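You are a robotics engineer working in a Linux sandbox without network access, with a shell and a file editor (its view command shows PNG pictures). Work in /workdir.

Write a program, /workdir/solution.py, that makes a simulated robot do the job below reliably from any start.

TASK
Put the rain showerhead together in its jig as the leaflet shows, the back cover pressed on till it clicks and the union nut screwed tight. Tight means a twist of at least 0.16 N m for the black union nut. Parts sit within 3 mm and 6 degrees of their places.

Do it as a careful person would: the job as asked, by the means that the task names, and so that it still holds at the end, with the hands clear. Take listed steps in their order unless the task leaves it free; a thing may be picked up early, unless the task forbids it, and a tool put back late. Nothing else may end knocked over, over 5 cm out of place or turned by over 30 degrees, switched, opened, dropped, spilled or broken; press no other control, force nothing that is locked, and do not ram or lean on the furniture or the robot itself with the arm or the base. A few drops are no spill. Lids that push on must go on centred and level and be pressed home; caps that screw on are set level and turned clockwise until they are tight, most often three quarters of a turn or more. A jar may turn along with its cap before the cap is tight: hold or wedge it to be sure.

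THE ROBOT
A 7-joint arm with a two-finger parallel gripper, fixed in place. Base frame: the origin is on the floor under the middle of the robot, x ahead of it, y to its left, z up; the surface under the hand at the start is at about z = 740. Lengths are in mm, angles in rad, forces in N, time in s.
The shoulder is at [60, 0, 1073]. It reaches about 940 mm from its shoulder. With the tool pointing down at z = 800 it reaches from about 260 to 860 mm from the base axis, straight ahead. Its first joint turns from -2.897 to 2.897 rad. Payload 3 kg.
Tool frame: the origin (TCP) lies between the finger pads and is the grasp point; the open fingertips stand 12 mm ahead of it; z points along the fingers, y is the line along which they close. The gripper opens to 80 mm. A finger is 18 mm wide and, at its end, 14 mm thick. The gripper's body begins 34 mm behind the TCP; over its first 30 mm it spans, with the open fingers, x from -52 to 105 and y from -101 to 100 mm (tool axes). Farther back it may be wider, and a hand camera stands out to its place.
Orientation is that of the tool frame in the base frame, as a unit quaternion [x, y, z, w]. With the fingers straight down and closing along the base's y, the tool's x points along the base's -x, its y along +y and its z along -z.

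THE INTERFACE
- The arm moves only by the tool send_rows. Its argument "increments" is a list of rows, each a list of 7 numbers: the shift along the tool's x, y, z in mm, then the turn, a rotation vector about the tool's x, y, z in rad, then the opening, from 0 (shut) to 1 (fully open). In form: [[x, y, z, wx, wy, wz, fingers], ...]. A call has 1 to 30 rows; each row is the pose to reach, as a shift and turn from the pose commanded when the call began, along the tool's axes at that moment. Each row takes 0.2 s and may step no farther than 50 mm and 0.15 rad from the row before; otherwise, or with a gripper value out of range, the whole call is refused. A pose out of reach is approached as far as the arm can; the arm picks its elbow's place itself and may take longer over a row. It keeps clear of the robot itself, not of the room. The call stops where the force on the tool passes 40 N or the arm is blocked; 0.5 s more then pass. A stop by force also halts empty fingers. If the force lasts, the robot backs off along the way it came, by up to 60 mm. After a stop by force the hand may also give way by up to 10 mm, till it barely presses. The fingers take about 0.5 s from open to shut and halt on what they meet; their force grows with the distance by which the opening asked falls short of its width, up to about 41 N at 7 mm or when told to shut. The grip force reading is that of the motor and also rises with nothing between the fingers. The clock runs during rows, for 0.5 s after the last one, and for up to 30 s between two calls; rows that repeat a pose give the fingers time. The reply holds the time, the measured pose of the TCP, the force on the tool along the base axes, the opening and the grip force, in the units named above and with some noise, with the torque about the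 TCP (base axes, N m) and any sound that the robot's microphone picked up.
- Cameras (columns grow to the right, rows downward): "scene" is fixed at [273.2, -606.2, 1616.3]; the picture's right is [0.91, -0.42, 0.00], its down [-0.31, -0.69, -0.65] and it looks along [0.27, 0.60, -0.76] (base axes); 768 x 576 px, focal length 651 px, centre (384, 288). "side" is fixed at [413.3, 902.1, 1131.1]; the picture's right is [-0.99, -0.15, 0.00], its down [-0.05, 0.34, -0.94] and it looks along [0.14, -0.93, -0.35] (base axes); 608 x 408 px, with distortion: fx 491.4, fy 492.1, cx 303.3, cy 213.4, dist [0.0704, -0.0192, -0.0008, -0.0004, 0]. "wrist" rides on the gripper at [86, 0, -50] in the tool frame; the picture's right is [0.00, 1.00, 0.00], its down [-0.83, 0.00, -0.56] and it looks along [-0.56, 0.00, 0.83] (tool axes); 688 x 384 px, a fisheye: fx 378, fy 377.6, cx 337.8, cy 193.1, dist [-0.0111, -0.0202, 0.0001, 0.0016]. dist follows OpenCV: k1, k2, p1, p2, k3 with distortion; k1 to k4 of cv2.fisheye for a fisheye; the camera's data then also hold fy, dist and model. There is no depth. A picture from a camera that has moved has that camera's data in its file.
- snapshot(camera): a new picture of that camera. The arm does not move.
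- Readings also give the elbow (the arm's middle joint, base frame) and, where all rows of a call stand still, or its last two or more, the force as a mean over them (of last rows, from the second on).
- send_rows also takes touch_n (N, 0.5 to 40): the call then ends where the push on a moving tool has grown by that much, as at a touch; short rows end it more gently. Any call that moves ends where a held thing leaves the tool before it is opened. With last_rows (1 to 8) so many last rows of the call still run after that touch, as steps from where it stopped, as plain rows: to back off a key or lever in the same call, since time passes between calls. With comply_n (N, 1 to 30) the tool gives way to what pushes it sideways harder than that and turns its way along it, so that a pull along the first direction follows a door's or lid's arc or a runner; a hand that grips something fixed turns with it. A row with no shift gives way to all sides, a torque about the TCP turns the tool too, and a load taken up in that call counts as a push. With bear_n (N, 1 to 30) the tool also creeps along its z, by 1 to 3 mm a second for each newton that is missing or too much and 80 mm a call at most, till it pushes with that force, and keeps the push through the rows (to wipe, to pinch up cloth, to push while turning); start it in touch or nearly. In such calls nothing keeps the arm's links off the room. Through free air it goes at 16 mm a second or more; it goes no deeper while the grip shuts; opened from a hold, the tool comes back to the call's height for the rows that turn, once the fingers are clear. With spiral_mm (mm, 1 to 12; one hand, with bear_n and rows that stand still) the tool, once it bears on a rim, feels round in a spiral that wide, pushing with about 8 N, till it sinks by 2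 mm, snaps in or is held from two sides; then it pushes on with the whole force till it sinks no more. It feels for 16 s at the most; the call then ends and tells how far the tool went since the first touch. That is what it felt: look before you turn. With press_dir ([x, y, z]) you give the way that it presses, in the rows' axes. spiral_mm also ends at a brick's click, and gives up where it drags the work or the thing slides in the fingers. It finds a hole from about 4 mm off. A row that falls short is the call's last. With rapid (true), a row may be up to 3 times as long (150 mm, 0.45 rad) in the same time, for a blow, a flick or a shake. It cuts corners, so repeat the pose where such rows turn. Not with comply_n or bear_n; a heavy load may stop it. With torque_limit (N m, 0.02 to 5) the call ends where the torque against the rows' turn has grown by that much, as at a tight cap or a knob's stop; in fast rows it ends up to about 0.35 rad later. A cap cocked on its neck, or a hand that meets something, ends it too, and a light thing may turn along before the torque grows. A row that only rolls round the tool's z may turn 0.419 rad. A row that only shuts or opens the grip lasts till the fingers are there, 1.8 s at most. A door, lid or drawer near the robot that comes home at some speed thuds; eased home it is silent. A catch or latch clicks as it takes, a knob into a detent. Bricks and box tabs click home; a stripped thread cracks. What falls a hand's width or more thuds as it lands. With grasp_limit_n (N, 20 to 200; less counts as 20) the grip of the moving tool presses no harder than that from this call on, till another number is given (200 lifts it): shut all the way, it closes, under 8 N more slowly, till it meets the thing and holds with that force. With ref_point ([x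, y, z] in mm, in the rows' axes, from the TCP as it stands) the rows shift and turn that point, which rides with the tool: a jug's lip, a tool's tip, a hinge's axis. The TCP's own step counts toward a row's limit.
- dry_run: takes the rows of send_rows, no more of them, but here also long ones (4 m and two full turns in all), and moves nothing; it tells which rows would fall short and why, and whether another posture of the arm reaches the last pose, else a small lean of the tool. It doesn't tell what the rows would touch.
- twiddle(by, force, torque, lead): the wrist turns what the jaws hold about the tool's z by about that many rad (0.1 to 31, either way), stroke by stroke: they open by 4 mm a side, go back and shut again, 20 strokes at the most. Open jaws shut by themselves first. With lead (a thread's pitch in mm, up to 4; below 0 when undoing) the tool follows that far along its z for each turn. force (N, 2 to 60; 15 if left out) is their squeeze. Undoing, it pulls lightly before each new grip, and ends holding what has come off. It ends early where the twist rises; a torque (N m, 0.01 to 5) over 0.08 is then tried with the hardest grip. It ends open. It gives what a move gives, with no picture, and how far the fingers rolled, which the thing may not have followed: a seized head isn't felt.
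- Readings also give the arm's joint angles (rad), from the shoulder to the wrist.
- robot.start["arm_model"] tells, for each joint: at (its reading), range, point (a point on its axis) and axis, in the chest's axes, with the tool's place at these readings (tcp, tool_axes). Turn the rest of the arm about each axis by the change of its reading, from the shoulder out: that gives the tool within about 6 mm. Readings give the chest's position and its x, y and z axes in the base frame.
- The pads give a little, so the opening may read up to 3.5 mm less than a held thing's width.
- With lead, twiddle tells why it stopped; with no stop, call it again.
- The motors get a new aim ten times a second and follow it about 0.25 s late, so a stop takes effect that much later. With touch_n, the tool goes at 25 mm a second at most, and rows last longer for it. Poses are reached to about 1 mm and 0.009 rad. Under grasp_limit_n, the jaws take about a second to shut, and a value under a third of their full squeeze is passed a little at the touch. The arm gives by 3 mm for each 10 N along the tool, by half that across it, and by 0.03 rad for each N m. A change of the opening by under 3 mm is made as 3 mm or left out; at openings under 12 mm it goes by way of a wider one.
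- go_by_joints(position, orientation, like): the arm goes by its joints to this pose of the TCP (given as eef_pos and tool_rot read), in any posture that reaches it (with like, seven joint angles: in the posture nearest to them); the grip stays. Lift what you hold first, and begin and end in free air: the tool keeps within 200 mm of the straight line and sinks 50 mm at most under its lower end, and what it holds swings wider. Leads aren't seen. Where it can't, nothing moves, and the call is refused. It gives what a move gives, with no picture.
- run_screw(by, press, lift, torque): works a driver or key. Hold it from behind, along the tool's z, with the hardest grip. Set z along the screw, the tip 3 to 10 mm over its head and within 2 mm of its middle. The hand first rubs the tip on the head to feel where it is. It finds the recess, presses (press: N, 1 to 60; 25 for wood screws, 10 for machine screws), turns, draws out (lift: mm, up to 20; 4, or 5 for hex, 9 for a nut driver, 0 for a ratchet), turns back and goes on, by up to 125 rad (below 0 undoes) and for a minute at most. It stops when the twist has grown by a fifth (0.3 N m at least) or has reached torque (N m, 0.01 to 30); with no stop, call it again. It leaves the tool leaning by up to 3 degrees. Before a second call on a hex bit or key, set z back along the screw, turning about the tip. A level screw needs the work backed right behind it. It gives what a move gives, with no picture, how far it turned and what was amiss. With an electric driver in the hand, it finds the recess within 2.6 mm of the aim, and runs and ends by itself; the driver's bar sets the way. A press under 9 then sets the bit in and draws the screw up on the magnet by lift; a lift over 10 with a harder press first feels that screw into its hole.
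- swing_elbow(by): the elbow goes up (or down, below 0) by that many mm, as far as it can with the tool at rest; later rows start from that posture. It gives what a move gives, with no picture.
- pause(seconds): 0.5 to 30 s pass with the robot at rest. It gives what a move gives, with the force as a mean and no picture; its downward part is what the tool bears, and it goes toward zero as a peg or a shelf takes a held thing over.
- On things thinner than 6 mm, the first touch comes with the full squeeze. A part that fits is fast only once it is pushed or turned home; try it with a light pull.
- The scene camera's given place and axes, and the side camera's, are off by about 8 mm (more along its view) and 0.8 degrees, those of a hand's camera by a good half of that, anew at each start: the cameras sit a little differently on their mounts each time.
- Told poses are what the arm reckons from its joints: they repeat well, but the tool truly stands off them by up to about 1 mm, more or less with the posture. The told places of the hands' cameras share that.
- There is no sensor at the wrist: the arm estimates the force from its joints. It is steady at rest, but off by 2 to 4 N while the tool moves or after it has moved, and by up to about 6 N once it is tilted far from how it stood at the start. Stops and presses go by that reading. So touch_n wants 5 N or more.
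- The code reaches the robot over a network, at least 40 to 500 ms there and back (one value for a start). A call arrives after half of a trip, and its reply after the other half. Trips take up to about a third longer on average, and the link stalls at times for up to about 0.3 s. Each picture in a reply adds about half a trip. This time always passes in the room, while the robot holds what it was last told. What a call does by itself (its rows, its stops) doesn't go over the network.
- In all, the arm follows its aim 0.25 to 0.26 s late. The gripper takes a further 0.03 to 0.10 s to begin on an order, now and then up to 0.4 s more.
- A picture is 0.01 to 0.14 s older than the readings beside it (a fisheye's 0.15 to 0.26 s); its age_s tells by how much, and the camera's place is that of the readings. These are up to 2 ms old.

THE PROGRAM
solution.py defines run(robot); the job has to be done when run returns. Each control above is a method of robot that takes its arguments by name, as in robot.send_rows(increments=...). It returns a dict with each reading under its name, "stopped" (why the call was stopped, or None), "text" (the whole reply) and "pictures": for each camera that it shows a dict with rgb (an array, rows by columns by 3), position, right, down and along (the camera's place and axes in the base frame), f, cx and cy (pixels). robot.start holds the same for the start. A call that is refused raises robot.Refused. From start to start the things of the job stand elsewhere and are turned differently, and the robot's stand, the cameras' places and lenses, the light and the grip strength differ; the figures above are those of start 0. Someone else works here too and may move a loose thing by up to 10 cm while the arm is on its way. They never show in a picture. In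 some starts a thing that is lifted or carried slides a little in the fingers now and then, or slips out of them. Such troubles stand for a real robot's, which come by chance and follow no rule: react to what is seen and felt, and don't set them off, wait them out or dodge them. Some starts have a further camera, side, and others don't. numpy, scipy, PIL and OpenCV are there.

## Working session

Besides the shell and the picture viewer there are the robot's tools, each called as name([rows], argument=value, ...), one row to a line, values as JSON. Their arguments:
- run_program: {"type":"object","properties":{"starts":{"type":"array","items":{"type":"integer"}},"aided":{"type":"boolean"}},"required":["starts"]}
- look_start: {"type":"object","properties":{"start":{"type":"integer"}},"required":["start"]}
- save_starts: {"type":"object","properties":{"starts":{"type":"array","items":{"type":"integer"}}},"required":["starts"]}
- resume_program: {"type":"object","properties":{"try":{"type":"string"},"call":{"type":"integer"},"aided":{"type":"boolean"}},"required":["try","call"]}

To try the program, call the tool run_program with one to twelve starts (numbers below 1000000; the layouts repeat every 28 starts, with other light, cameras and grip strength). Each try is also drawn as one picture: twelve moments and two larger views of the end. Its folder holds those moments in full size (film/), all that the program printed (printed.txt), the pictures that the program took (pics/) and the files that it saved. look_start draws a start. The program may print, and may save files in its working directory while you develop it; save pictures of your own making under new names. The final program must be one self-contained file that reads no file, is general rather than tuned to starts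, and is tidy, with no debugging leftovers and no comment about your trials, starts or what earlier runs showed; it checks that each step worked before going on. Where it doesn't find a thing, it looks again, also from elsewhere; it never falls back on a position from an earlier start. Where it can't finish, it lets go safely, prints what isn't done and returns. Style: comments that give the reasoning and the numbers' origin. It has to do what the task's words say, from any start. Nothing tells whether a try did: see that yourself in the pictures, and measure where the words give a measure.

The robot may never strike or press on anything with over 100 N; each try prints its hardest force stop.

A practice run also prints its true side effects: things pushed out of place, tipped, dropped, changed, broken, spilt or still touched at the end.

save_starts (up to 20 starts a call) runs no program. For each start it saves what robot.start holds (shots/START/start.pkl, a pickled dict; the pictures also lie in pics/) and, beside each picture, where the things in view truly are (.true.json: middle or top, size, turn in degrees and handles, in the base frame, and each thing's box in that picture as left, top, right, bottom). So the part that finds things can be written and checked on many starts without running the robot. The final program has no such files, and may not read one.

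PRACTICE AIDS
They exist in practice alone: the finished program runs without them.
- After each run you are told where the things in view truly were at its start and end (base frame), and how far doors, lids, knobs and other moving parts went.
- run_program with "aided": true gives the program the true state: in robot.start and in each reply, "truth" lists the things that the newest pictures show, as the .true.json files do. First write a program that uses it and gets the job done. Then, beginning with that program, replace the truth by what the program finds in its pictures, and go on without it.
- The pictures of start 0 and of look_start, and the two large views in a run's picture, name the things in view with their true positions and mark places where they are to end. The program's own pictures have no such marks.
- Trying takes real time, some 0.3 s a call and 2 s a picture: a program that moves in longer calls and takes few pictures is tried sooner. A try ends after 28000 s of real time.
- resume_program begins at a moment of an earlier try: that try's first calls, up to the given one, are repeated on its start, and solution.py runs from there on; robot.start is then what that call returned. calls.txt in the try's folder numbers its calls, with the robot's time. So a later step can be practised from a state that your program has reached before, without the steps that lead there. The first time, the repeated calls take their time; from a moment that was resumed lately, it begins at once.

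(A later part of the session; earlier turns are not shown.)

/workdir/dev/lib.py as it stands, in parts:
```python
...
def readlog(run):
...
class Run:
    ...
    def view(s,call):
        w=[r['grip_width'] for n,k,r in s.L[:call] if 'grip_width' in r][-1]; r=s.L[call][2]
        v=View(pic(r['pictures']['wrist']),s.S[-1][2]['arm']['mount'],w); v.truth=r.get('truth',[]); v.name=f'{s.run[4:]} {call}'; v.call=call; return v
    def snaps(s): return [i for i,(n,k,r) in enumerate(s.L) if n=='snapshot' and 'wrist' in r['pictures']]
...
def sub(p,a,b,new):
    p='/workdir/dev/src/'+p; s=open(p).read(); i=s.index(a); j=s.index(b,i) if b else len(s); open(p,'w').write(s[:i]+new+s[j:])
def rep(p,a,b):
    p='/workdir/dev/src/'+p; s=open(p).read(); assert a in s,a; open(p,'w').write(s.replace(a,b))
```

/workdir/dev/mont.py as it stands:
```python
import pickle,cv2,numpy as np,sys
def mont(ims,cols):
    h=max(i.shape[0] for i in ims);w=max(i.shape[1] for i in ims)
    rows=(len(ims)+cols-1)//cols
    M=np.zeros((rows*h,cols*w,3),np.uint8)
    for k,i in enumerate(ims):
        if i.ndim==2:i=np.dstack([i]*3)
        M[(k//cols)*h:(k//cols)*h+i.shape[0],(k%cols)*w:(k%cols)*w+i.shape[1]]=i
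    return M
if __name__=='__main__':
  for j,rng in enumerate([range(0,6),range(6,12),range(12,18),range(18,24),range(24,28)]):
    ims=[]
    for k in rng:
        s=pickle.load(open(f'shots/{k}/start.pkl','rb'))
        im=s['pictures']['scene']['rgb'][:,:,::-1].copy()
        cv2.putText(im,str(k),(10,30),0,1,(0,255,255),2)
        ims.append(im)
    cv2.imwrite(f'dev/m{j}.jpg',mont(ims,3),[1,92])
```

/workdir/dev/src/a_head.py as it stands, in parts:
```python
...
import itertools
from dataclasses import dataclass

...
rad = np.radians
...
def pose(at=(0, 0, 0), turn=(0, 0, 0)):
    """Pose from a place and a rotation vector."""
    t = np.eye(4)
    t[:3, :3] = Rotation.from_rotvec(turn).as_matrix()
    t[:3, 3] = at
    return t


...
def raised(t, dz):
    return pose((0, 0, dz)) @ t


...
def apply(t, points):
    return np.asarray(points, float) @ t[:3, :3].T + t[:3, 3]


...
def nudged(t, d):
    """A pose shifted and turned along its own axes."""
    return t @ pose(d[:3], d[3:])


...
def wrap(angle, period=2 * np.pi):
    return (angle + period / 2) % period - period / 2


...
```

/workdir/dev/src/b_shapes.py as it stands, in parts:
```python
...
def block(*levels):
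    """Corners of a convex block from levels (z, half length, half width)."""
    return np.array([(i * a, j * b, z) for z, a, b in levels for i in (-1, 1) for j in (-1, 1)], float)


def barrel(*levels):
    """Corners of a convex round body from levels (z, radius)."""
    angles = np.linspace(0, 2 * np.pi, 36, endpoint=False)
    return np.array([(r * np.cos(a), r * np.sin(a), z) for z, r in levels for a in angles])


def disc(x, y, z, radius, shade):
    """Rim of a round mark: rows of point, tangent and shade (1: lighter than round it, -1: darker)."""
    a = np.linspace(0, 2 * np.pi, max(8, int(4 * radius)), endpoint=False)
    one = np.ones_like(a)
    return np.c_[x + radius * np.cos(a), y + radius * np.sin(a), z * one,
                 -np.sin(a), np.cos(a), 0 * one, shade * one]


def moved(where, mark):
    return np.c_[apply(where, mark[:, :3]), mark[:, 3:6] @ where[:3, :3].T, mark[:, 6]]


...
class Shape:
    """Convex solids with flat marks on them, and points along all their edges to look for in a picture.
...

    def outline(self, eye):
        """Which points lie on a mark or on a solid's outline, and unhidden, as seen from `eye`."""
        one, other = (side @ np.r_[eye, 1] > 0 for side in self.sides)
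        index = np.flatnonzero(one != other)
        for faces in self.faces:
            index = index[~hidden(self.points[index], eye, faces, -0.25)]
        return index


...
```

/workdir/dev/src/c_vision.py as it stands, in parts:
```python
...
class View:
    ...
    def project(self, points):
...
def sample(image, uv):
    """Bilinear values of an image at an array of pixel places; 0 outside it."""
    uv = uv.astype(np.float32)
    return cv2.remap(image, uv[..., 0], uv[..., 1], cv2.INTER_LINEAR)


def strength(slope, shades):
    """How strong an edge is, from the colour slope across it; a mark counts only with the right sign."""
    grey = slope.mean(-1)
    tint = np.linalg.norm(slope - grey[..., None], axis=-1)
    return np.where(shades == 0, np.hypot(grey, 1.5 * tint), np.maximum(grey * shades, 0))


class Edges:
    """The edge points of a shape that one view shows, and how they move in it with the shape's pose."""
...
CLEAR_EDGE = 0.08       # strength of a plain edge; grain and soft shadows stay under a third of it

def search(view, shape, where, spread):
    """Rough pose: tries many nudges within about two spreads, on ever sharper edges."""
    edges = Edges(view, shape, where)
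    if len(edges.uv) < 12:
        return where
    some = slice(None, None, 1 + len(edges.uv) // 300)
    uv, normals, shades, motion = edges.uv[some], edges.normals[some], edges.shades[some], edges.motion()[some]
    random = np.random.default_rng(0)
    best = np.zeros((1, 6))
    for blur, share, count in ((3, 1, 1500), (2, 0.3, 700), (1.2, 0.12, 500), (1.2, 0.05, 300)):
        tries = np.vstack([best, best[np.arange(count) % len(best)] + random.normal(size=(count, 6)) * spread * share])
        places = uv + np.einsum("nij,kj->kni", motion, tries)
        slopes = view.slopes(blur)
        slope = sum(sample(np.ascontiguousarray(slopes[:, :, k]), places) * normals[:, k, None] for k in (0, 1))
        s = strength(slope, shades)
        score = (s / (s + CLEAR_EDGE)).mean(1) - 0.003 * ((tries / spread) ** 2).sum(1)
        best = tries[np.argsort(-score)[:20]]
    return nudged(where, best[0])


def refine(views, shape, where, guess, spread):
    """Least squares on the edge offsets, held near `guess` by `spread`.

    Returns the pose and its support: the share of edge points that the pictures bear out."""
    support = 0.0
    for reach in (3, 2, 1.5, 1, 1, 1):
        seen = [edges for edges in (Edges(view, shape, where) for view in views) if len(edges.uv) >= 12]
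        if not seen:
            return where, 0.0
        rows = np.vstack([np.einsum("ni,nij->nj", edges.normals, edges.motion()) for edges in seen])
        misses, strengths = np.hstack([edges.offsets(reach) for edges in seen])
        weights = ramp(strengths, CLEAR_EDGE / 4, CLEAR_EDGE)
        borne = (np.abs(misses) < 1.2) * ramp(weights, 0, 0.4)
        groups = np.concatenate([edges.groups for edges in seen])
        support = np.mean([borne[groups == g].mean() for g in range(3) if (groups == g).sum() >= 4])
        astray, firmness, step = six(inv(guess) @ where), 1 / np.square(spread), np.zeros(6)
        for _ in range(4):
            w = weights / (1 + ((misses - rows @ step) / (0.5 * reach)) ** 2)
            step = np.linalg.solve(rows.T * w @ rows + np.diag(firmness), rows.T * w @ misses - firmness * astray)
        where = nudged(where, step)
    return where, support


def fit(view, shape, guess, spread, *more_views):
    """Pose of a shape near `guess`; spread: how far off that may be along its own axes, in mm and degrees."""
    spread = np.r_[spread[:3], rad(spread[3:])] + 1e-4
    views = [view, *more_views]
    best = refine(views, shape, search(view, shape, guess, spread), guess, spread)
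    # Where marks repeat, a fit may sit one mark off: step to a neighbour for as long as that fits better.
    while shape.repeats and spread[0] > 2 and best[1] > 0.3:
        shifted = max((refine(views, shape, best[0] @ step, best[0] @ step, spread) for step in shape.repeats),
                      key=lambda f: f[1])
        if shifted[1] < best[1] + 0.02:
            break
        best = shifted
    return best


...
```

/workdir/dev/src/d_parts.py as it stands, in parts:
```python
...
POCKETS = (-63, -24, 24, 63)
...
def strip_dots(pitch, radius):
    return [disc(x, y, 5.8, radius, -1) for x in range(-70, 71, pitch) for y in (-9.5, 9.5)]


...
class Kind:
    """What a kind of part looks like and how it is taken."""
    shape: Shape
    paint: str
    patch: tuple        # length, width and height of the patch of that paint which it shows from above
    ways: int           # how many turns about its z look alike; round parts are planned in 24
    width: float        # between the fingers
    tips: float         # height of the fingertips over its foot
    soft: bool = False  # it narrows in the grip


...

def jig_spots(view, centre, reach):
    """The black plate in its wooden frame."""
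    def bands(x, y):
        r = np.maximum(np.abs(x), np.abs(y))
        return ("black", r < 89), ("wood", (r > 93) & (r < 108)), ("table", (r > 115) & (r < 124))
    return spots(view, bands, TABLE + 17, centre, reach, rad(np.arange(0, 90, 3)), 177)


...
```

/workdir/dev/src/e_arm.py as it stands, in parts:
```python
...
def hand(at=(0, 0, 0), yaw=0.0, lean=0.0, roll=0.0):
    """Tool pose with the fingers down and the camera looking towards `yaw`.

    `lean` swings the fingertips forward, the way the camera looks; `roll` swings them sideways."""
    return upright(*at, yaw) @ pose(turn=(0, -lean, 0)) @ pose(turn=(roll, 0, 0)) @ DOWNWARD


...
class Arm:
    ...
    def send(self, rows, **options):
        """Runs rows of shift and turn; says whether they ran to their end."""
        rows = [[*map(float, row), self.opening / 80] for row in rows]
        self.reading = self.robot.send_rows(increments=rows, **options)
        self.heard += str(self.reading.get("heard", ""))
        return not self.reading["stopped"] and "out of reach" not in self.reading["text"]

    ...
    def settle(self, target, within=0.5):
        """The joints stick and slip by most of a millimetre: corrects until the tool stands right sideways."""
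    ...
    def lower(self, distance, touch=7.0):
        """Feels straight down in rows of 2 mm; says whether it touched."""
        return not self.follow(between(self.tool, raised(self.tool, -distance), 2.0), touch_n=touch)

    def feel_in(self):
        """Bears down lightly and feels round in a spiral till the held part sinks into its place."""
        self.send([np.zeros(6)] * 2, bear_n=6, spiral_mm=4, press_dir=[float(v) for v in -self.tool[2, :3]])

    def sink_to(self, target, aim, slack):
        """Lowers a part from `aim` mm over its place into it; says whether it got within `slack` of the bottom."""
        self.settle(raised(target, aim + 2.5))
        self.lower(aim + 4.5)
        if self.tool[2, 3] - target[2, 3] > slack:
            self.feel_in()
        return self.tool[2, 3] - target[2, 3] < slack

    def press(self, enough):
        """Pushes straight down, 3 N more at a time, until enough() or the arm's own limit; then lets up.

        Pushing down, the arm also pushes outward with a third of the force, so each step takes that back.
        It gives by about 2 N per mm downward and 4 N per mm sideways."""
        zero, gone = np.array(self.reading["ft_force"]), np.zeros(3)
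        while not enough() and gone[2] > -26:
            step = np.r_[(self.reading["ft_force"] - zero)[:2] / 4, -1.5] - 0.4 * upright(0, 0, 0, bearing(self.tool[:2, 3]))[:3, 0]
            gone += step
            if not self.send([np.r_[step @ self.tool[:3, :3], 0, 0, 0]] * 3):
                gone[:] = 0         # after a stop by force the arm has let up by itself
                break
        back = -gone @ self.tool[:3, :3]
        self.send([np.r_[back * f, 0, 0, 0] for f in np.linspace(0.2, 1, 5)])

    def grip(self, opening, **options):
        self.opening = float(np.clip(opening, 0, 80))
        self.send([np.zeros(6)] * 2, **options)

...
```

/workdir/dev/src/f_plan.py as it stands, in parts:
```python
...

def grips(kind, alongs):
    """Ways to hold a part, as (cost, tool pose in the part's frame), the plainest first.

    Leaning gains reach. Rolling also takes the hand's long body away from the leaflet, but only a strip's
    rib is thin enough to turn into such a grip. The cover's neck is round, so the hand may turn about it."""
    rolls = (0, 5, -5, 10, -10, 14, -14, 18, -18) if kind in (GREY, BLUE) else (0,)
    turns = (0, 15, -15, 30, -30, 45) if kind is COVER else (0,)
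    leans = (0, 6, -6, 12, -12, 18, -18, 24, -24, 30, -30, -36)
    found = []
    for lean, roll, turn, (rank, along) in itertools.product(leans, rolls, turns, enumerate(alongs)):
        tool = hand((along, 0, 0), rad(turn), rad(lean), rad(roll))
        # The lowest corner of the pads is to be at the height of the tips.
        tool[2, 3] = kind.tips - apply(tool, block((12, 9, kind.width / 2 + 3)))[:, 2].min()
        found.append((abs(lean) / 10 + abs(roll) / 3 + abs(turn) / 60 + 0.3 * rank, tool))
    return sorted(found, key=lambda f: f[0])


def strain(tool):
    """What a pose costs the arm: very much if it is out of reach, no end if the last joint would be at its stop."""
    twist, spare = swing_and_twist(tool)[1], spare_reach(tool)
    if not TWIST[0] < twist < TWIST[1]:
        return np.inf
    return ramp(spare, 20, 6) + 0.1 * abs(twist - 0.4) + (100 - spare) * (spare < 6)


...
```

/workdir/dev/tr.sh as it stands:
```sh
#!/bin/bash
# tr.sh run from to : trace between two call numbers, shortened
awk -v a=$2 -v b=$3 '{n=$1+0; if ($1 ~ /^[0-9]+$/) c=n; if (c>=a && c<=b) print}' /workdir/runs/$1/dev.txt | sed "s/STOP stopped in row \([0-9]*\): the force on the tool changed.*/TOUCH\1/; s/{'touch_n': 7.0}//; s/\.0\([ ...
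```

run_program(starts=[1,4,6,7,8,9,10,11], aided=true)

```text
start 1: the program ran to its end; ended at 581 s after 277 calls; force stops 0; side effects: none; picture: runs/027_start1/film.png
truly, at the start (base frame, mm): grey nozzle strip middle [470.0, 409.0, 747.0], turned 67.0 degrees; blue nozzle strip middle [653.0, 433.0, 747.0], turned -92.0 degrees; blue nozzle strip middle [572.0, 418.0, 747.0], turned -97.0 degrees; grey nozzle strip middle [731.0, 404.0, 747.0], turned 80.0 degrees; white water spreader middle [629.0, 593.0, 745.0], turned 59.0 degrees; green flow limiter middle [652.0, 15.0, 746.0], turned 162.0 degrees; red strainer washer middle [588.0, 39.0, 745.0], turned -140.0 degrees; chrome ball joint middle [578.0, -14.0, 762.0], turned 90.0 degrees; shower back cover middle [850.0, -46.0, 766.0], turned -78.0 degrees; black union nut middle [470.0, 198.0, 754.0], turned -174.0 degrees; shower face plate middle [643.0, 206.0, 764.0], turned -90.0 degrees
truly, at the end (base frame, mm): grey nozzle strip middle [705.0, 206.0, 761.0], turned 90.0 degrees; blue nozzle strip middle [619.0, 206.0, 761.0], turned -90.0 degrees; blue nozzle strip middle [667.0, 206.0, 761.0], turned -90.0 degrees; grey nozzle strip middle [580.0, 206.0, 761.0], turned 90.0 degrees; white water spreader middle [642.0, 206.0, 774.0], turned 90.0 degrees; green flow limiter middle [643.0, 206.0, 792.0], turned 163.0 degrees; red strainer washer middle [642.0, 206.0, 803.0], turned -157.0 degrees; chrome ball joint middle [643.0, 206.0, 830.0], turned 119.0 degrees; shower back cover middle [642.0, 206.0, 788.0], turned -90.0 degrees; black union nut middle [642.0, 206.0, 817.0], turned -163.0 degrees; shower face plate middle [642.0, 206.0, 764.0], turned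 -90.0 degrees; showerhead leaflet middle [903.0, 351.0, 873.0], turned -92.0 degrees

start 4: the program ran to its end; ended at 534 s after 277 calls; force stops 0; side effects: none; picture: runs/027_start4/film.png
truly, at the start (base frame, mm): grey nozzle strip middle [477.0, 308.0, 747.0], turned 11.0 degrees; blue nozzle strip middle [664.0, 359.0, 747.0], turned -81.0 degrees; blue nozzle strip middle [595.0, 331.0, 747.0], turned -89.0 degrees; grey nozzle strip middle [754.0, 339.0, 747.0], turned -73.0 degrees; white water spreader middle [555.0, 511.0, 745.0], turned 4.0 degrees; green flow limiter middle [537.0, -168.0, 746.0], turned 103.0 degrees; red strainer washer middle [633.0, -70.0, 745.0], turned 42.0 degrees; chrome ball joint middle [445.0, 137.0, 762.0], turned -77.0 degrees; shower back cover middle [892.0, -150.0, 766.0], turned 149.0 degrees; black union nut middle [467.0, -9.0, 754.0], turned -78.0 degrees; shower face plate middle [643.0, 106.0, 764.0], turned -90.0 degrees
truly, at the end (base frame, mm): grey nozzle strip middle [706.0, 106.0, 761.0], turned 90.0 degrees; blue nozzle strip middle [619.0, 106.0, 761.0], turned -90.0 degrees; blue nozzle strip middle [667.0, 106.0, 761.0], turned -90.0 degrees; grey nozzle strip middle [580.0, 105.0, 761.0], turned 90.0 degrees; white water spreader middle [643.0, 106.0, 774.0], turned -90.0 degrees; green flow limiter middle [643.0, 106.0, 792.0], turned 133.0 degrees; red strainer washer middle [643.0, 105.0, 803.0], turned 8.0 degrees; chrome ball joint middle [643.0, 106.0, 830.0], turned -93.0 degrees; shower back cover middle [643.0, 106.0, 788.0], turned -180.0 degrees; black union nut middle [643.0, 106.0, 817.0], turned -61.0 degrees; shower face plate middle [643.0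, 106.0, 764.0], turned -90.0 degrees; showerhead leaflet middle [938.0, 254.0, 873.0], turned -80.0 degrees

start 6: the program ran to its end; ended at 241 s after 84 calls; force stops 0; side effects: rain strip1 is still touched; picture: runs/027_start6/film.png
truly, at the start (base frame, mm): grey nozzle strip middle [475.0, 231.0, 747.0], turned -101.0 degrees; blue nozzle strip middle [669.0, 367.0, 747.0], turned -87.0 degrees; blue nozzle strip middle [602.0, 390.0, 747.0], turned -93.0 degrees; grey nozzle strip middle [784.0, 435.0, 747.0], turned -91.0 degrees; white water spreader middle [475.0, 547.0, 745.0], turned -94.0 degrees; green flow limiter middle [540.0, -30.0, 746.0], turned 66.0 degrees; red strainer washer middle [775.0, -269.0, 745.0], turned 154.0 degrees; chrome ball joint middle [549.0, -269.0, 762.0], turned -92.0 degrees; shower back cover middle [691.0, -129.0, 767.0], turned -87.0 degrees; black union nut middle [539.0, -117.0, 754.0], turned -3.0 degrees
truly, at the end (base frame, mm): grey nozzle strip middle [475.0, 231.0, 747.0], turned -101.0 degrees; blue nozzle strip middle [618.0, 97.0, 766.0], turned -90.0 degrees; blue nozzle strip middle [602.0, 390.0, 747.0], turned -93.0 degrees; grey nozzle strip middle [579.0, 96.0, 765.0], turned -90.0 degrees; white water spreader middle [475.0, 547.0, 745.0], turned -94.0 degrees; green flow limiter middle [540.0, -30.0, 746.0], turned 66.0 degrees; red strainer washer middle [775.0, -269.0, 745.0], turned 154.0 degrees; chrome ball joint middle [549.0, -269.0, 762.0], turned -92.0 degrees; shower back cover middle [691.0, -129.0, 767.0], turned -87.0 degrees; black union nut middle [539.0, -117.0, 754.0], turned -3.0 degrees; shower face plate middle [642.0, 96.0, 768.0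], turned -90.0 degrees; showerhead leaflet middle [956.0, 201.0, 873.0], turned -90.0 degrees
the blue strip 3 does not go in
RuntimeError: still held

start 7: the program ran to its end; ended at 552 s after 274 calls; force stops 0; side effects: none; picture: runs/027_start7/film.png
truly, at the start (base frame, mm): grey nozzle strip middle [411.0, 269.0, 747.0], turned 98.0 degrees; blue nozzle strip middle [661.0, 262.0, 747.0], turned 83.0 degrees; blue nozzle strip middle [567.0, 228.0, 747.0], turned -79.0 degrees; grey nozzle strip middle [736.0, 397.0, 747.0], turned 164.0 degrees; white water spreader middle [437.0, 94.0, 745.0], turned -38.0 degrees; green flow limiter middle [674.0, 133.0, 746.0], turned -21.0 degrees; red strainer washer middle [794.0, -101.0, 745.0], turned 124.0 degrees; chrome ball joint middle [652.0, -183.0, 762.0], turned 17.0 degrees; shower back cover middle [732.0, -313.0, 767.0], turned -94.0 degrees; black union nut middle [532.0, -234.0, 754.0], turned -172.0 degrees; shower face plate middle [643.0, -44.0, 764.0], turned -90.0 degrees
truly, at the end (base frame, mm): grey nozzle strip middle [706.0, -44.0, 761.0], turned 90.0 degrees; blue nozzle strip middle [619.0, -44.0, 761.0], turned 90.0 degrees; blue nozzle strip middle [667.0, -44.0, 761.0], turned -90.0 degrees; grey nozzle strip middle [580.0, -45.0, 761.0], turned -90.0 degrees; white water spreader middle [643.0, -44.0, 774.0], turned -90.0 degrees; green flow limiter middle [643.0, -45.0, 792.0], turned -70.0 degrees; red strainer washer middle [643.0, -45.0, 803.0], turned 131.0 degrees; chrome ball joint middle [643.0, -45.0, 830.0], turned 30.0 degrees; shower back cover middle [643.0, -44.0, 788.0], turned -90.0 degrees; black union nut middle [643.0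, -44.0, 817.0], turned -157.0 degrees; shower face plate middle [643.0, -44.0, 764.0], turned -90.0 degrees; showerhead leaflet middle [962.0, 24.0, 873.0], turned -92.0 degrees

start 8: the program ran to its end; ended at 528 s after 277 calls; force stops 1, the hardest at 40 N; side effects: none; picture: runs/027_start8/film.png
truly, at the start (base frame, mm): grey nozzle strip middle [449.0, 217.0, 747.0], turned -151.0 degrees; blue nozzle strip middle [443.0, -77.0, 747.0], turned 118.0 degrees; blue nozzle strip middle [602.0, 135.0, 747.0], turned -85.0 degrees; grey nozzle strip middle [711.0, 163.0, 747.0], turned 140.0 degrees; white water spreader middle [652.0, 317.0, 745.0], turned 116.0 degrees; green flow limiter middle [527.0, 61.0, 746.0], turned 75.0 degrees; red strainer washer middle [484.0, -204.0, 745.0], turned -58.0 degrees; chrome ball joint middle [689.0, -220.0, 762.0], turned -83.0 degrees; shower back cover middle [648.0, -420.0, 766.0], turned 130.0 degrees; black union nut middle [369.0, -273.0, 754.0], turned -176.0 degrees; shower face plate middle [643.0, -94.0, 764.0], turned -90.0 degrees
truly, at the end (base frame, mm): grey nozzle strip middle [706.0, -93.0, 761.0], turned -90.0 degrees; blue nozzle strip middle [618.0, -94.0, 761.0], turned -90.0 degrees; blue nozzle strip middle [666.0, -94.0, 761.0], turned -90.0 degrees; grey nozzle strip middle [580.0, -94.0, 761.0], turned -90.0 degrees; white water spreader middle [643.0, -93.0, 774.0], turned 90.0 degrees; green flow limiter middle [643.0, -94.0, 792.0], turned 105.0 degrees; red strainer washer middle [642.0, -93.0, 803.0], turned -50.0 degrees; chrome ball joint middle [643.0, -93.0, 830.0], turned -128.0 degrees; shower back cover middle [643.0, -94.0, 788.0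], turned -180.0 degrees; black union nut middle [643.0, -94.0, 817.0], turned -147.0 degrees; shower face plate middle [643.0, -94.0, 764.0], turned -90.0 degrees; showerhead leaflet middle [945.0, -32.0, 873.0], turned -91.0 degrees

start 9: the program ran to its end; ended at 625 s after 288 calls; force stops 0; side effects: none; picture: runs/027_start9/film.png
truly, at the start (base frame, mm): grey nozzle strip middle [212.0, 490.0, 747.0], turned 174.0 degrees; blue nozzle strip middle [262.0, 733.0, 747.0], turned 30.0 degrees; blue nozzle strip middle [349.0, 563.0, 747.0], turned -66.0 degrees; grey nozzle strip middle [396.0, 355.0, 747.0], turned 109.0 degrees; white water spreader middle [288.0, 671.0, 745.0], turned -45.0 degrees; green flow limiter middle [641.0, 198.0, 746.0], turned -10.0 degrees; red strainer washer middle [496.0, 167.0, 745.0], turned -52.0 degrees; chrome ball joint middle [674.0, 146.0, 762.0], turned 1.0 degrees; shower back cover middle [823.0, 294.0, 767.0], turned -67.0 degrees; black union nut middle [519.0, 246.0, 754.0], turned -142.0 degrees
truly, at the end (base frame, mm): grey nozzle strip middle [600.0, 468.0, 761.0], turned -45.0 degrees; blue nozzle strip middle [539.0, 407.0, 761.0], turned 135.0 degrees; blue nozzle strip middle [573.0, 441.0, 761.0], turned -45.0 degrees; grey nozzle strip middle [511.0, 379.0, 761.0], turned 135.0 degrees; white water spreader middle [556.0, 424.0, 774.0], turned -45.0 degrees; green flow limiter middle [556.0, 423.0, 792.0], turned -40.0 degrees; red strainer washer middle [556.0, 424.0, 803.0], turned -51.0 degrees; chrome ball joint middle [556.0, 424.0, 830.0], turned 30.0 degrees; shower back cover middle [556.0, 424.0, 788.0], turned -45.0 degrees; black union nut middle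 [556.0, 424.0, 817.0], turned -129.0 degrees; shower face plate middle [556.0, 424.0, 764.0], turned -45.0 degrees; showerhead leaflet middle [628.0, 678.0, 873.0], turned -39.0 degrees

start 10: the program ran to its end; ended at 625 s after 300 calls; force stops 0; side effects: none; picture: runs/027_start10/film.png
truly, at the start (base frame, mm): grey nozzle strip middle [432.0, -25.0, 747.0], turned -106.0 degrees; blue nozzle strip middle [673.0, 283.0, 747.0], turned -79.0 degrees; blue nozzle strip middle [534.0, 118.0, 747.0], turned 8.0 degrees; grey nozzle strip middle [461.0, 204.0, 747.0], turned 165.0 degrees; white water spreader middle [451.0, 337.0, 745.0], turned -70.0 degrees; green flow limiter middle [438.0, -269.0, 746.0], turned 164.0 degrees; red strainer washer middle [599.0, -169.0, 745.0], turned -101.0 degrees; chrome ball joint middle [709.0, -293.0, 762.0], turned -145.0 degrees; shower back cover middle [879.0, -294.0, 766.0], turned -84.0 degrees; black union nut middle [446.0, -173.0, 754.0], turned -60.0 degrees; shower face plate middle [643.0, -44.0, 764.0], turned -90.0 degrees
truly, at the end (base frame, mm): grey nozzle strip middle [706.0, -44.0, 761.0], turned -90.0 degrees; blue nozzle strip middle [667.0, -44.0, 761.0], turned -90.0 degrees; blue nozzle strip middle [619.0, -44.0, 761.0], turned 90.0 degrees; grey nozzle strip middle [580.0, -44.0, 761.0], turned -90.0 degrees; white water spreader middle [643.0, -44.0, 774.0], turned -90.0 degrees; green flow limiter middle [643.0, -44.0, 792.0], turned -172.0 degrees; red strainer washer middle [643.0, -44.0, 803.0], turned 178.0 degrees; chrome ball joint middle [643.0, -44.0, 830.0], turned -120.0 degrees; shower back cover middle [643.0, -44.0, 788.0], turned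 -90.0 degrees; black union nut middle [643.0, -44.0, 817.0], turned -33.0 degrees; shower face plate middle [643.0, -44.0, 764.0], turned -90.0 degrees; showerhead leaflet middle [912.0, 145.0, 873.0], turned -79.0 degrees
the arm did not get through (stopped in row 4: the held thing left the tool; the commanded pose is now the measured one)

start 11: the program ran to its end; ended at 114 s after 43 calls; force stops 0; side effects: rain strip3 is still touched; picture: runs/027_start11/film.png
truly, at the start (base frame, mm): grey nozzle strip middle [641.0, 360.0, 747.0], turned 1.0 degrees; blue nozzle strip middle [670.0, 65.0, 747.0], turned 93.0 degrees; blue nozzle strip middle [462.0, -86.0, 747.0], turned 106.0 degrees; grey nozzle strip middle [769.0, 60.0, 747.0], turned 75.0 degrees; white water spreader middle [820.0, 194.0, 745.0], turned 98.0 degrees; green flow limiter middle [589.0, -292.0, 746.0], turned 159.0 degrees; red strainer washer middle [789.0, -253.0, 745.0], turned 85.0 degrees; chrome ball joint middle [489.0, -429.0, 762.0], turned 99.0 degrees; shower back cover middle [644.0, -437.0, 766.0], turned -170.0 degrees; black union nut middle [497.0, -331.0, 754.0], turned 166.0 degrees; shower face plate middle [643.0, -144.0, 764.0], turned -90.0 degrees
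truly, at the end (base frame, mm): grey nozzle strip middle [641.0, 360.0, 747.0], turned 1.0 degrees; blue nozzle strip middle [670.0, 65.0, 747.0], turned 93.0 degrees; blue nozzle strip middle [462.0, -86.0, 747.0], turned 106.0 degrees; grey nozzle strip middle [791.0, 83.0, 748.0], turned 75.0 degrees; white water spreader middle [820.0, 194.0, 745.0], turned 98.0 degrees; green flow limiter middle [589.0, -292.0, 746.0], turned 159.0 degrees; red strainer washer middle [789.0, -253.0, 745.0], turned 85.0 degrees; chrome ball joint middle [489.0, -429.0, 762.0], turned 99.0 degrees; shower back cover middle [644.0, -437.0, 766.0], turned -170.0 degrees; black union nut middle [497.0, -331.0, 754.0], turned 166.0 degrees; showerhead leaflet middle [938.0, -107.0, 873.0], turned -88.0 degrees; shower face plate middle [643.0, -144.0, 764.0], turned -90.0 degrees
the grey strip 4 does not show where it should in the hand
RuntimeError: still held
```

```bash
cd /workdir/dev; ./tr.sh 027_start6 28 62 190 | grep -v "move<settle"; echo; ./tr.sh 027_start11 28 62 190| grep -v "move<settle" | head -24; grep -h -E "left the tool|STOP.*40 N|passed" ../runs/027_start{8,10}/dev.txt | cut -c1-200
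```

```text
 28 FIT find_leaflet s=1.00 d=[-1.8 2.3 1.1 -0.0 -0.1 -0.3] est [860,200.1,872.6] true grey [784,435,747] -91.0 0 [740,755]
 28 FIT find_leaflet s=1.00 d=[-5.6 18.3 1.0 -0.0 -0.2 -0.3] est [860,200.1,872.6] true grey [784,435,747] -91.0 0 [740,755]
 28 FIT find_leaflet s=0.66 d=[-1.3 6.0 0.8 -0.0 -0.2 -0.4] est [860.2,343.8,872.3] true grey [784,435,747] -91.0 0 [740,755]
28 find back cover
 -> True [692.2 -130.2 740.0 0.0 0.0 3.2]
28 find blue strip 2
 -> True [602.7 388.6 740.0 0.0 0.0 87.2]
28 find blue strip 3
 -> True [669.4 366.0 740.0 0.0 0.0 93.2]
28 find spreader
 -> True [475.6 545.7 740.0 0.0 0.0 175.8]
28 find grey strip 1
 -> True [475.8 230.3 740.0 0.0 0.0 79.3]
28 find grey strip 4
 -> True [785.3 433.0 740.0 0.0 0.0 89]
28 find union nut
 -> True [539.5 -118.7 740.0 0.0 0.0 0]
28 find flow limiter
 -> True [540.7 -31.6 740.0 0.0 0.0 0]
28 find strainer washer
 -> True [776.7 -271.4 740.0 0.0 0.0 -0]
28 find ball joint
 -> True [545.5 -270.8 740.0 0.0 0.0 -0]
28 take grey strip 4
28 plan grey strip 4
 plan: part [785.3 433.0 740.0 0.0 0.0 89] grasp [-44.0 0.0 21.8 -10.0 -6.0 -0.5] twist 1.08 reach 18
 29 t=101 move<travel<look_from n=20 p=[782.5,390.5,1069] F=[-0.4,-1.2,1.4] w=17.9/0.1 
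 30 t=103 move<travel<look_from n=7 p=[784.7,390.2,856.4] F=[-0.5,-1.1,0.6] w=17.9/0.1 
 31 FIT follow_up s=0.90 d=[0.9 0.2 0.3 -0.0 0.0 -0.1] est [785.2,433.9,747.8] true grey [784,435,747] -91.0 0 [740,755]
 32 t=107 move<travel<look_from n=7 p=[783.1,391.6,796.7] F=[-0.7,-0.5,0.9] w=17.9/0.0 
 33 FIT follow_up s=0.94 d=[-0.1 0.2 0.3 -0.0 0.0 -0] est [785,433.8,748] true grey [784,435,747] -91.0 0 [740,755]
 36 t=113 lower<take n=8 p=[783.5,391.1,761.8] F=[-0.4,-0.3,2] w=17.9/0.0 
 37 t=114 grip<take n=2 p=[783.5,390.8,763] F=[-0.2,-1.1,2.2] w=8.5/44.8 
 38 FIT check_grip s=0.83 d=[0.7 0.3 -0.0 2.8 0.6 -0.4] est [788.6,434.6,747.7] true grey [787,434,749] -92.0 5 [740,757]
38 put grey strip 4
 39 t=120 move<travel<put n=20 p=[649.9,176.4,816.4] F=[-1.8,-0.7,-0.2] w=8.5/45.2 
 40 t=123 move<travel<put n=10 p=[580.1,60.1,804.3] F=[0.3,-1.1,-0.9] w=8.5/44.7 
 41 FIT check_grip s=0.88 d=[-0.4 0.4 0.1 0.9 0.2 0.3] est [581,104.1,789.7] true grey [580,104,791] -89.0 2 [782,799]
 41 FIT measure_head s=0.96 d=[0.4 -0.1 0.1 -0.0 0.0 0] 
 43 t=128 lower<sink_to<put n=6 p=[580.2,61.6,778.3] F=[0.1,0.1,0.2] w=8.4/45.1 TOUCH6
 44 t=145 feel_in<sink_to<put n=2 {'bear_n': 6,'spiral_mm': 4,'press_dir': [0.11136252238193797,0.06657463813782227,0.9915473796877032]} p=[577.7,62.8,776] F=[10.3,-5.7,3.9] w=8.4/45.3 
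 45 t=147 move<put n=2 p=[577.6,63,776.2] F=[11.6,-5.3,-0.5] w=8.4/44.2 
 46 t=149 grip<put n=2 p=[578.9,63,776] F=[4,-1.4,-1.7] w=11.8/0.0 
 47 t=150 move<put n=5 p=[574.3,66.1,834.7] F=[-0.8,-0.5,0.1] w=12.4/0.1 
47 inspect grey strip 4
 48 t=153 move<travel<look_from n=7 p=[644.9,85.2,870.6] F=[0.5,0.2,-0.5] w=12.4/0.0 
 49 FIT measure_head s=0.20 d=[-3.1 -0.4 -0.0 0.0 -0.0 -1.4] 
 49 FIT inspect s=0.36 d=[-0.4 -3.3 0.0 -0.4 1.1 -2.6] est [584.3,105.3,761.6] true grey [576,105,767] -94.0 0 [760,775]
 seated [-0.4 59.7 4.0 0.0 0.0 -2.6]
49 take blue strip 3
49 plan blue strip 3
 plan: part [669.4 366.0 740.0 0.0 0.0 93.2] grasp [-22.0 0.0 19.8 0.0 0.0 0] twist 1.15 reach 97
 50 t=158 move<travel<look_from n=12 p=[669.3,345.9,855.7] F=[-0.4,-0.6,0.1] w=18.4/0.1 
 51 FIT follow_up s=0.81 d=[0.3 -0.3 -0.0 -0.0 0.0 -0.1] est [669.7,366.2,747.5] true blue [669,367,747] -87.0 0 [740,755]
 52 t=161 move<travel<look_from n=7 p=[669.8,345.3,795.2] F=[-0.4,-0.3,0] w=18.4/0.1 
 53 FIT follow_up s=0.88 d=[-0.0 0.3 0.3 -0.0 0.0 0] est [669.4,366.2,747.8] true blue [669,367,747] -87.0 0 [740,755]
 56 t=167 lower<take n=7 p=[669.8,346,760.3] F=[0,-0.2,-0.6] w=18.4/0.1 
 57 t=168 grip<take n=2 p=[669.7,346.1,760.3] F=[0.3,-1.1,0.7] w=8.6/45.1 
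 58 FIT check_grip s=0.82 d=[0.8 -0.0 -0.2 -0.2 -0.4 -0.1] est [669.2,367,747.8] true blue [668,367,748] -87.0 0 [740,755]
58 put blue strip 3
 59 t=174 move<travel<put n=20 p=[618.6,84.6,813.8] F=[-0.5,0.3,-0.4] w=8.6/45.3 
 60 t=176 move<travel<put n=3 p=[620.7,84,802] F=[-1.2,-0.3,0.4] w=8.6/44.8 
 61 FIT check_grip s=0.87 d=[-0.2 0.1 0.1 0.4 0.2 0.1] est [621.2,105.2,789] true blue [620,106,789] -90.0 1 [780,797]
 61 FIT measure_head s=0.16 d=[-0.3 0.6 0.0 0.0 -0.0 -0.6] 

 29 t=55 move<unwind<survey n=5 p=[368.9,-364.8,1099.8] F=[-0.9,-0.6,-1.1] w=80.0/0.1 
 30 FIT find_leaflet s=0.97 d=[-0.2 5.8 0.8 0.0 -0.2 -0.4] est [840.8,-112.6,872.3] true red [789,-253,745] 85.0 0 [740,750]
 30 FIT find_leaflet s=0.97 d=[-0.5 -2.2 0.7 0.0 -0.2 -0.4] est [840.8,-112.6,872.3] true red [789,-253,745] 85.0 0 [740,750]
 30 FIT find_leaflet s=0.97 d=[-2.4 49.9 0.7 0.0 -0.2 -0.4] est [840.8,-112.6,872.2] true red [789,-253,745] 85.0 0 [740,750]
30 find back cover
 -> True [645.3 -437.3 740.0 0.0 0.0 9.7]
30 find blue strip 2
 -> True [670.0 63.7 740.0 0.0 0.0 92.5]
30 find blue strip 3
 -> True [462.3 -86.1 740.0 0.0 0.0 105.4]
30 find spreader
 -> True [819.2 191.5 740.0 0.0 0.0 7.9]
30 find grey strip 1
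 -> True [641.5 359.0 740.0 0.0 0.0 0.9]
30 find grey strip 4
 -> True [770.0 58.4 740.0 0.0 0.0 74.7]
30 find union nut
 -> True [498.6 -331.1 740.0 0.0 0.0 0]
30 find flow limiter
 -> True [588.8 -293.7 740.0 0.0 0.0 -0]
30 find strainer washer
 -> True [790.6 -254.8 740.0 0.0 0.0 -0]
30 find ball joint
 -> True [487.9 -427.8 740.0 0.0 0.0 -0]
   46 t=112 grip<put<install n=2  p=[581.5, -93.7, 776.4] F=[-0.3, -1.0, -1.1] Mz=0.1 w=16.5/0.0  STOP stopped in row 2: the force on the tool passed its limit at 40 N (the readings are from af 
   116 t=234 move<travel<put n=20  p=[468.6, 303.7, 774.7] F=[0.6, 1.9, -1.2] Mz=0.0 w=0.0/27.2  STOP stopped in row 4: the held thing left the tool; the commanded pose is now the measured one 
116 SETBACK in put: the arm did not get through (stopped in row 4: the held thing left the tool; the commanded pose is now the measured one)
```

```bash
cd /workdir/dev; ./tr.sh 027_start11 31 62 190| grep -v "move<settle" | head -17; echo; ./tr.sh 027_start8 38 52 190| grep -v "move<settle"; cat > /tmp/q.py <<'E'
exec(open('/workdir/dev/lib.py').read())
L=readlog('027_start6'); print(L[44][2]['text'][-300:])
ims=[]
for run,cs in (('027_start6',(41,49)),('027_start11',(33,35,42,43))):
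    R=Run(run)
    for c in cs:
        if c in R.snaps(): ims.append(R.view(c).rgb[:,:,::-1].astype('uint8'))
        else: print(run,c,R.snaps()[-4:])
ims=ims[:2]+ims[-2:]
cv2.imwrite('o.png',np.vstack([np.hstack(ims[:2]),np.hstack(ims[2:4])]))
E
python /tmp/q.py
```

```text
 31 t=93 move<travel<look_from n=20 p=[736.9,-3.8,1098.7] F=[-1.6,-1,-0.5] w=18.1/0.1 
 32 t=96 move<travel<look_from n=10 p=[757.9,17.1,855.4] F=[-1.9,-0.5,0.2] w=18.1/0.0 
 33 FIT follow_up s=0.87 d=[1.0 0.9 -0.2 -0.0 0.0 0.1] est [769.5,59.7,747.3] true grey [769,60,747] 75.0 0 [740,755]
 34 t=99 move<travel<look_from n=7 p=[756.7,17.8,794.3] F=[-1.6,-1.1,-0.5] w=18.1/0.1 
 35 FIT follow_up s=0.50 d=[28.2 6.5 -0.4 0.0 0.0 0.4] est [770.6,88.6,746.9] true grey [788,83,747] 75.0 0 [740,755]
35 find grey strip 4
 -> True [788.7 83.6 740.0 0.0 0.0 75.3]
35 plan grey strip 4
 plan: part [788.7 83.6 740.0 0.0 0.0 75.3] grasp [-44.0 0.0 22.1 -14.0 -6.0 -0.7] twist 1.25 reach 132
 36 t=106 move<travel<look_from n=9 p=[776.3,41.8,857.4] F=[-2.4,-1.2,0] w=18.1/0.1 
 37 FIT follow_up s=0.89 d=[-0.2 0.2 -0.3 -0.0 0.0 -0.2] est [788.4,83.5,747.2] true grey [788,83,747] 75.0 0 [740,755]
 38 t=109 move<travel<look_from n=7 p=[776.7,41.3,797.3] F=[-0.9,0.5,0.4] w=18.1/0.0 
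 39 FIT follow_up s=0.89 d=[0.1 0.1 0.1 -0.0 0.0 -0] est [788.4,83.6,747.3] true grey [788,83,747] 75.0 0 [740,755]
 41 t=112 lower<take n=8 p=[776,42.2,762.8] F=[-1.1,1.5,4] w=18.1/0.3 
 42 t=114 grip<take n=2 p=[776.1,42.2,763.1] F=[-1.5,1.2,3.8] w=8.8/43.3 
 43 FIT check_grip s=0.37 d=[0.2 0.4 -0.2 0.8 -0.7 -1.3] est [792.7,82.3,747.3] true grey [791,83,748] 75.0 1 [740,756]
 43 FIT check_grip s=0.38 d=[0.8 0.3 -1.7 0.9 0.2 -1.4] est [793.3,82.9,745.8] true grey [791,83,748] 75.0 1 [740,756]

 38 t=100 grip<take n=2 p=[711.4,162.1,760] F=[-1.4,-0.1,-0.6] w=8.8/36.5 
 39 FIT check_grip s=0.88 d=[0.3 0.0 0.3 -0.3 -0.1 -0.3] est [711.9,161.6,747.2] true grey [711,163,748] 140.0 0 [740,755]
39 put grey strip 4
 40 t=105 move<travel<put n=20 p=[608.3,-37.8,805.2] F=[-0.9,-0.3,-1.6] w=8.8/36.9 
 41 t=107 move<travel<put n=7 p=[579.5,-95.4,801.8] F=[-2.9,-0.7,-1.4] w=8.8/37.0 
 42 FIT check_grip s=0.88 d=[-0.1 0.1 0.2 -0.2 0.1 0.1] est [580.1,-96.3,789.2] true grey [580,-95,789] -90.0 1 [782,797]
 42 FIT measure_head s=0.98 d=[0.3 -0.0 -0.1 0.0 0.0 0] 
 44 t=110 lower<sink_to<put n=6 p=[579.4,-93.7,774.2] F=[-2.6,0,3.2] w=8.8/36.7 
 45 t=111 move<put n=2 p=[579.5,-93.8,775.9] F=[-1,-1.1,0.1] w=8.8/37.4 
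 46 t=112 grip<put n=2 p=[581.5,-93.7,776.4] F=[-0.3,-1,-1.1] w=16.5/0.0 STOP stopped in row 2: the force on the tool passed its limit at 40 N (the readings are from af 
 47 t=114 move<put n=5 p=[580.8,-93.3,836.5] F=[-0.8,0.3,-0.9] w=12.3/0.1 
47 inspect grey strip 4
 48 t=116 move<travel<look_from n=7 p=[641.6,-115.6,870.4] F=[-0.3,0.2,-0.9] w=12.3/0.0 
 49 FIT measure_head s=1.00 d=[-0.1 0.2 -0.1 0.0 0.0 -0] 
 49 FIT inspect s=0.81 d=[-0.3 -0.5 0.6 -0.0 0.1 0] est [580.3,-95.1,761.8] true grey [580,-94,761] -90.0 0 [754,769]
 seated [-0.3 62.5 4.0 0.0 0.0 0]
49 take blue strip 2
49 plan blue strip 2
 plan: part [603.1 132.9 740.0 0.0 0.0 95.3] grasp [-22.0 0.0 19.8 0.0 0.0 0] twist 1.48 reach 239
 50 t=119 move<travel<look_from n=11 p=[605.3,112.5,854.7] F=[-1,-0.4,0.9] w=18.5/0.0 
 51 FIT follow_up s=0.84 d=[0.2 0.7 -0.3 -0.0 0.0 -0.1] est [602.3,133,747.2] true blue [602,135,747] -85.0 0 [740,755]
 52 t=122 move<travel<look_from n=7 p=[603.4,111.3,794.3] F=[-1.4,0.8,-0.7] w=18.5/0.0 
, 0.581, 0.527, 2.311, -0.593, 0.3, -1.084]
elbow: [283.2, -79.8, 1298.1]
joints allow a turn about the tool's z of: [4.363, -2.967]
the tool went since the first touch: [-2.3, 1.2, 0.1]
chest position: [0.1, -0.2, 1072.9]
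chest axes: [[1.0, 0.0, -0.0002], [0.0, 1.0, 0.0001], [0.0002, -0.0001, 1.0]]
027_start11 42 [35, 37, 39, 43]
```

```bash
cd /workdir/dev; cp -r src src_027; cat > /tmp/e.py <<'E'
exec(open('/workdir/dev/lib.py').read())
rep('a_head.py','from dataclasses import dataclass','from dataclasses import dataclass, replace')
# ---- multi-view search
sub('c_vision.py','def search(view','def refine(','''def search(views, shape, where, spread):
    """Rough pose: tries many nudges within about two spreads, on ever sharper edges."""
    seen = [(edges, edges.motion()) for edges in (Edges(view, shape, where) for view in views) if len(edges.uv) >= 12]
    if not seen:
        return where
    random = np.random.default_rng(0)
    best = np.zeros((1, 6))
    for blur, share, count in ((3, 1, 1500), (2, 0.3, 700), (1.2, 0.12, 500), (1.2, 0.05, 300)):
        tries = np.vstack([best, best[np.arange(count) % len(best)] + random.normal(size=(count, 6)) * spread * share])
        score = -0.003 * ((tries / spread) ** 2).sum(1)
        for edges, motion in seen:
            some = slice(None, None, 1 + len(edges.uv) // 300)
            places = edges.uv[some] + np.einsum("nij,kj->kni", motion[some], tries)
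            slopes = edges.view.slopes(blur)
            slope = sum(sample(np.ascontiguousarray(slopes[:, :, k]), places) * edges.normals[some, k, None] for k in (0, 1))
            s = strength(slope, edges.shades[some])
            score += (s / (s + CLEAR_EDGE)).mean(1) / len(seen)
        best = tries[np.argsort(-score)[:20]]
    return nudged(where, best[0])


''')
rep('c_vision.py','search(view, shape, guess, spread)','search(views, shape, guess, spread)')
rep('b_shapes.py','''    def outline(self''','''    def placed(self, where):
        return Shape([apply(where, s) for s in self.solids], [moved(where, m) for m in self.marks], self.spacing)

    def outline(self''')
sub('d_parts.py','    soft: bool = False','def jig_spots','''    alongs: tuple = (0,)        # places along its x where it may be held
    pinch: float = 0.0          # the opening asked for to hold it


STRIP = block((0, 78, 14), (5.8, 78, 14)), block((5.8, 58, 4.6), (14.2, 58, 4.6), (15, 57.2, 3.8))
GREY = Kind(Shape(STRIP, strip_dots(14, 1.45), repeats=[(14, 0, 0)]), "pale", (156, 28, 6), 2, 9.2, 8.8, (0, -22, 22, -44, 44))
# The blue strips pass the centre post, so they are held beside their middle.
BLUE = Kind(Shape(STRIP, strip_dots(28, 1.95)), "blue", (156, 28, 6), 2, 9.2, 7.8, (-22, 22, -44, 44))
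SPREADER = Kind(Shape([block((0, 71.2, 12.3), (0.7, 71.9, 13), (9.5, 71.9, 13), (10.2, 71.2, 12.3))],
                      [disc(x, 0, 10.2, 2.3, -1) for x in POCKETS]), "pale", (144, 26, 6), 2, 26, 2.5, (0, -42, 42))
COVER = Kind(Shape([block((0, 89.8, 89.8), (21, 89.8, 89.8), (24, 85.6, 85.6)), barrel((24, 16.2), (52, 16.2))],
                   [disc(0, 0, 51.9, 10.2, -1)], 3), "black", (180, 180, 14), 4, 34, 30)
LIMITER = Kind(Shape([barrel((0, 8.6), (1.1, 9.7), (11.3, 9.7), (12, 9))], [], 1), "green", (20, 20, 6), 24, 19.5, 5)
# The rubber washer would squash under a full grip, so it is only pinched.
WASHER = Kind(Shape([barrel((0, 8.6), (1.1, 9.7), (9.3, 9.7), (10.2, 8.8))], [disc(0, 0, 10.2, 5.8, 0)], 1),
              "red", (20, 20, 5), 24, 19.4, 4, pinch=15.9)
# The ball mirrors what is round it, so only the stem's edges are looked for.
BALL = Kind(Shape([barrel((0, 9.6), (5, 9.6)), barrel((5, 9.6), (8, 11.5), (13, 12.5), (18, 11.5), (22, 8.7), (23.3, 6.8)),
                   barrel((23.3, 6.8), (30, 6.8)), barrel((30, 9.1), (31, 10), (42.7, 10), (44.2, 9.3))],
                  [disc(0, 0, 44.2, 6.25, -1)], 1, lowest=23), "chrome", (21, 21, 32), 24, 19.6, 32)
NUT = Kind(Shape([barrel((0, 20), (1, 21.1), (25.8, 21.1), (28.2, 18.7))], [disc(0, 0, 28.2, 10.7, 0)], 1.5),
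           "black", (42, 42, 16), 24, 42, 13)


def tipped(kind, degrees, **changes):
    """A round part tipped over towards x, as a kind of its own."""
    turn = pose(turn=(0, rad(degrees), 0))
    corners = apply(turn, np.vstack(kind.shape.solids))
    low, high = corners.min(0), corners.max(0)
    return replace(kind, shape=kind.shape.placed(pose((-(low[0] + high[0]) / 2, 0, -low[2])) @ turn), **changes)


# How each round part may lie after a fall: on its side, and on its head. The ball joint rests on ball and stem.
TIPPED = {LIMITER: (tipped(LIMITER, 90, ways=1, tips=1.5, alongs=(3,)), tipped(LIMITER, 180, tips=1.5)),
          WASHER: (tipped(WASHER, 90, ways=1, tips=1.5, alongs=(3,)), tipped(WASHER, 180, tips=1.5)),
          BALL: (tipped(BALL, 95, ways=1, tips=2, alongs=(14,)), tipped(BALL, 180, tips=30)),
          NUT: (tipped(NUT, 90, ways=1, tips=9), tipped(NUT, 180, tips=7))}


''')
sub('e_arm.py','    def feel_in','    def press(self','''    def sink_to(self, target, aim, slack):
        """Lowers a part from `aim` mm over its place into it; says whether it got within `slack` of the bottom."""
        self.settle(raised(target, aim + 2.5))
        zero = np.array(self.reading["ft_force"])
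        self.lower(aim + 4.5)
        if self.tool[2, 3] - target[2, 3] > slack:
            self.send([np.zeros(6)] * 2, bear_n=6, spiral_mm=4, press_dir=[*map(float, -self.tool[2, :3])])
        sunk = self.tool[2, 3] - target[2, 3] < slack
        # A push to the side that is left would drag the work along when the hand rises.
        for _ in range(4):
            push = (self.reading["ft_force"] - zero) * (1, 1, 0)
            if np.linalg.norm(push) > 4.5:
                self.send([np.r_[push / 5 @ self.tool[:3, :3], 0, 0, 0]] * 2)
        return sunk

''')
sub('f_plan.py','def grips(kind','def strain','''def grip_at(kind, along, turn=0, lean=0, roll=0):
    """Tool pose in a part's frame (mm and degrees), with the lowest corner of the pads at the height of the tips."""
    tool = hand((along, 0, 0), rad(turn), rad(lean), rad(roll))
    return raised(tool, kind.tips - apply(tool, block((12, 9, kind.width / 2 + 3)))[:, 2].min())


def grips(kind):
    """Ways to hold a part, as (cost, tool pose in the part's frame), the plainest first.

    Leaning gains reach. Rolling also takes the hand's long body away from the leaflet, but only a strip's
    rib is thin enough to turn into such a grip. The cover's neck is round, so the hand may turn about it."""
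    rolls = (0, 5, -5, 10, -10, 14, -14) if kind in (GREY, BLUE) else (0,)
    turns = (0, 15, -15, 30, -30, 45) if kind is COVER else (0, 180) if kind.ways == 1 else (0,)
    leans = (0, 6, -6, 12, -12, 18, -18, 24, -24, 30, -30, -36)
    found = [(abs(lean) / 10 + abs(roll) / 3 + abs(wrap(turn, 180)) / 60 + 0.3 * rank, grip_at(kind, along, turn, lean, roll))
             for lean, roll, turn, (rank, along) in itertools.product(leans, rolls, turns, enumerate(kind.alongs))]
    return sorted(found, key=lambda f: f[0])


''')
E
python /tmp/e.py; cat > /tmp/q.py <<'E'
exec(open('/workdir/dev/lib.py').read())
ims=[]
for run in ('027_start1','027_start7','027_start9'):
    R=Run(run)
    for nm in ('limiter','washer'):
        c0=[s[0] for s in R.S if s[1]=='put' and nm in (s[2]['held'] or '')][0]
        c=[c for c in R.snaps() if c<c0][-1]
        v=R.view(c); t=[u for u in v.truth if nm in u['name']][0]; x,y=v.project(np.array(t['centre'],float)).astype(int)
        ims.append(cv2.resize(v.rgb[y-45:y+45,x-45:x+45,::-1].astype('uint8'),(270,270),interpolation=cv2.INTER_CUBIC))
cv2.imwrite('o.png',np.hstack(ims))
E
python /tmp/q.py
```

```text
(no output)
```

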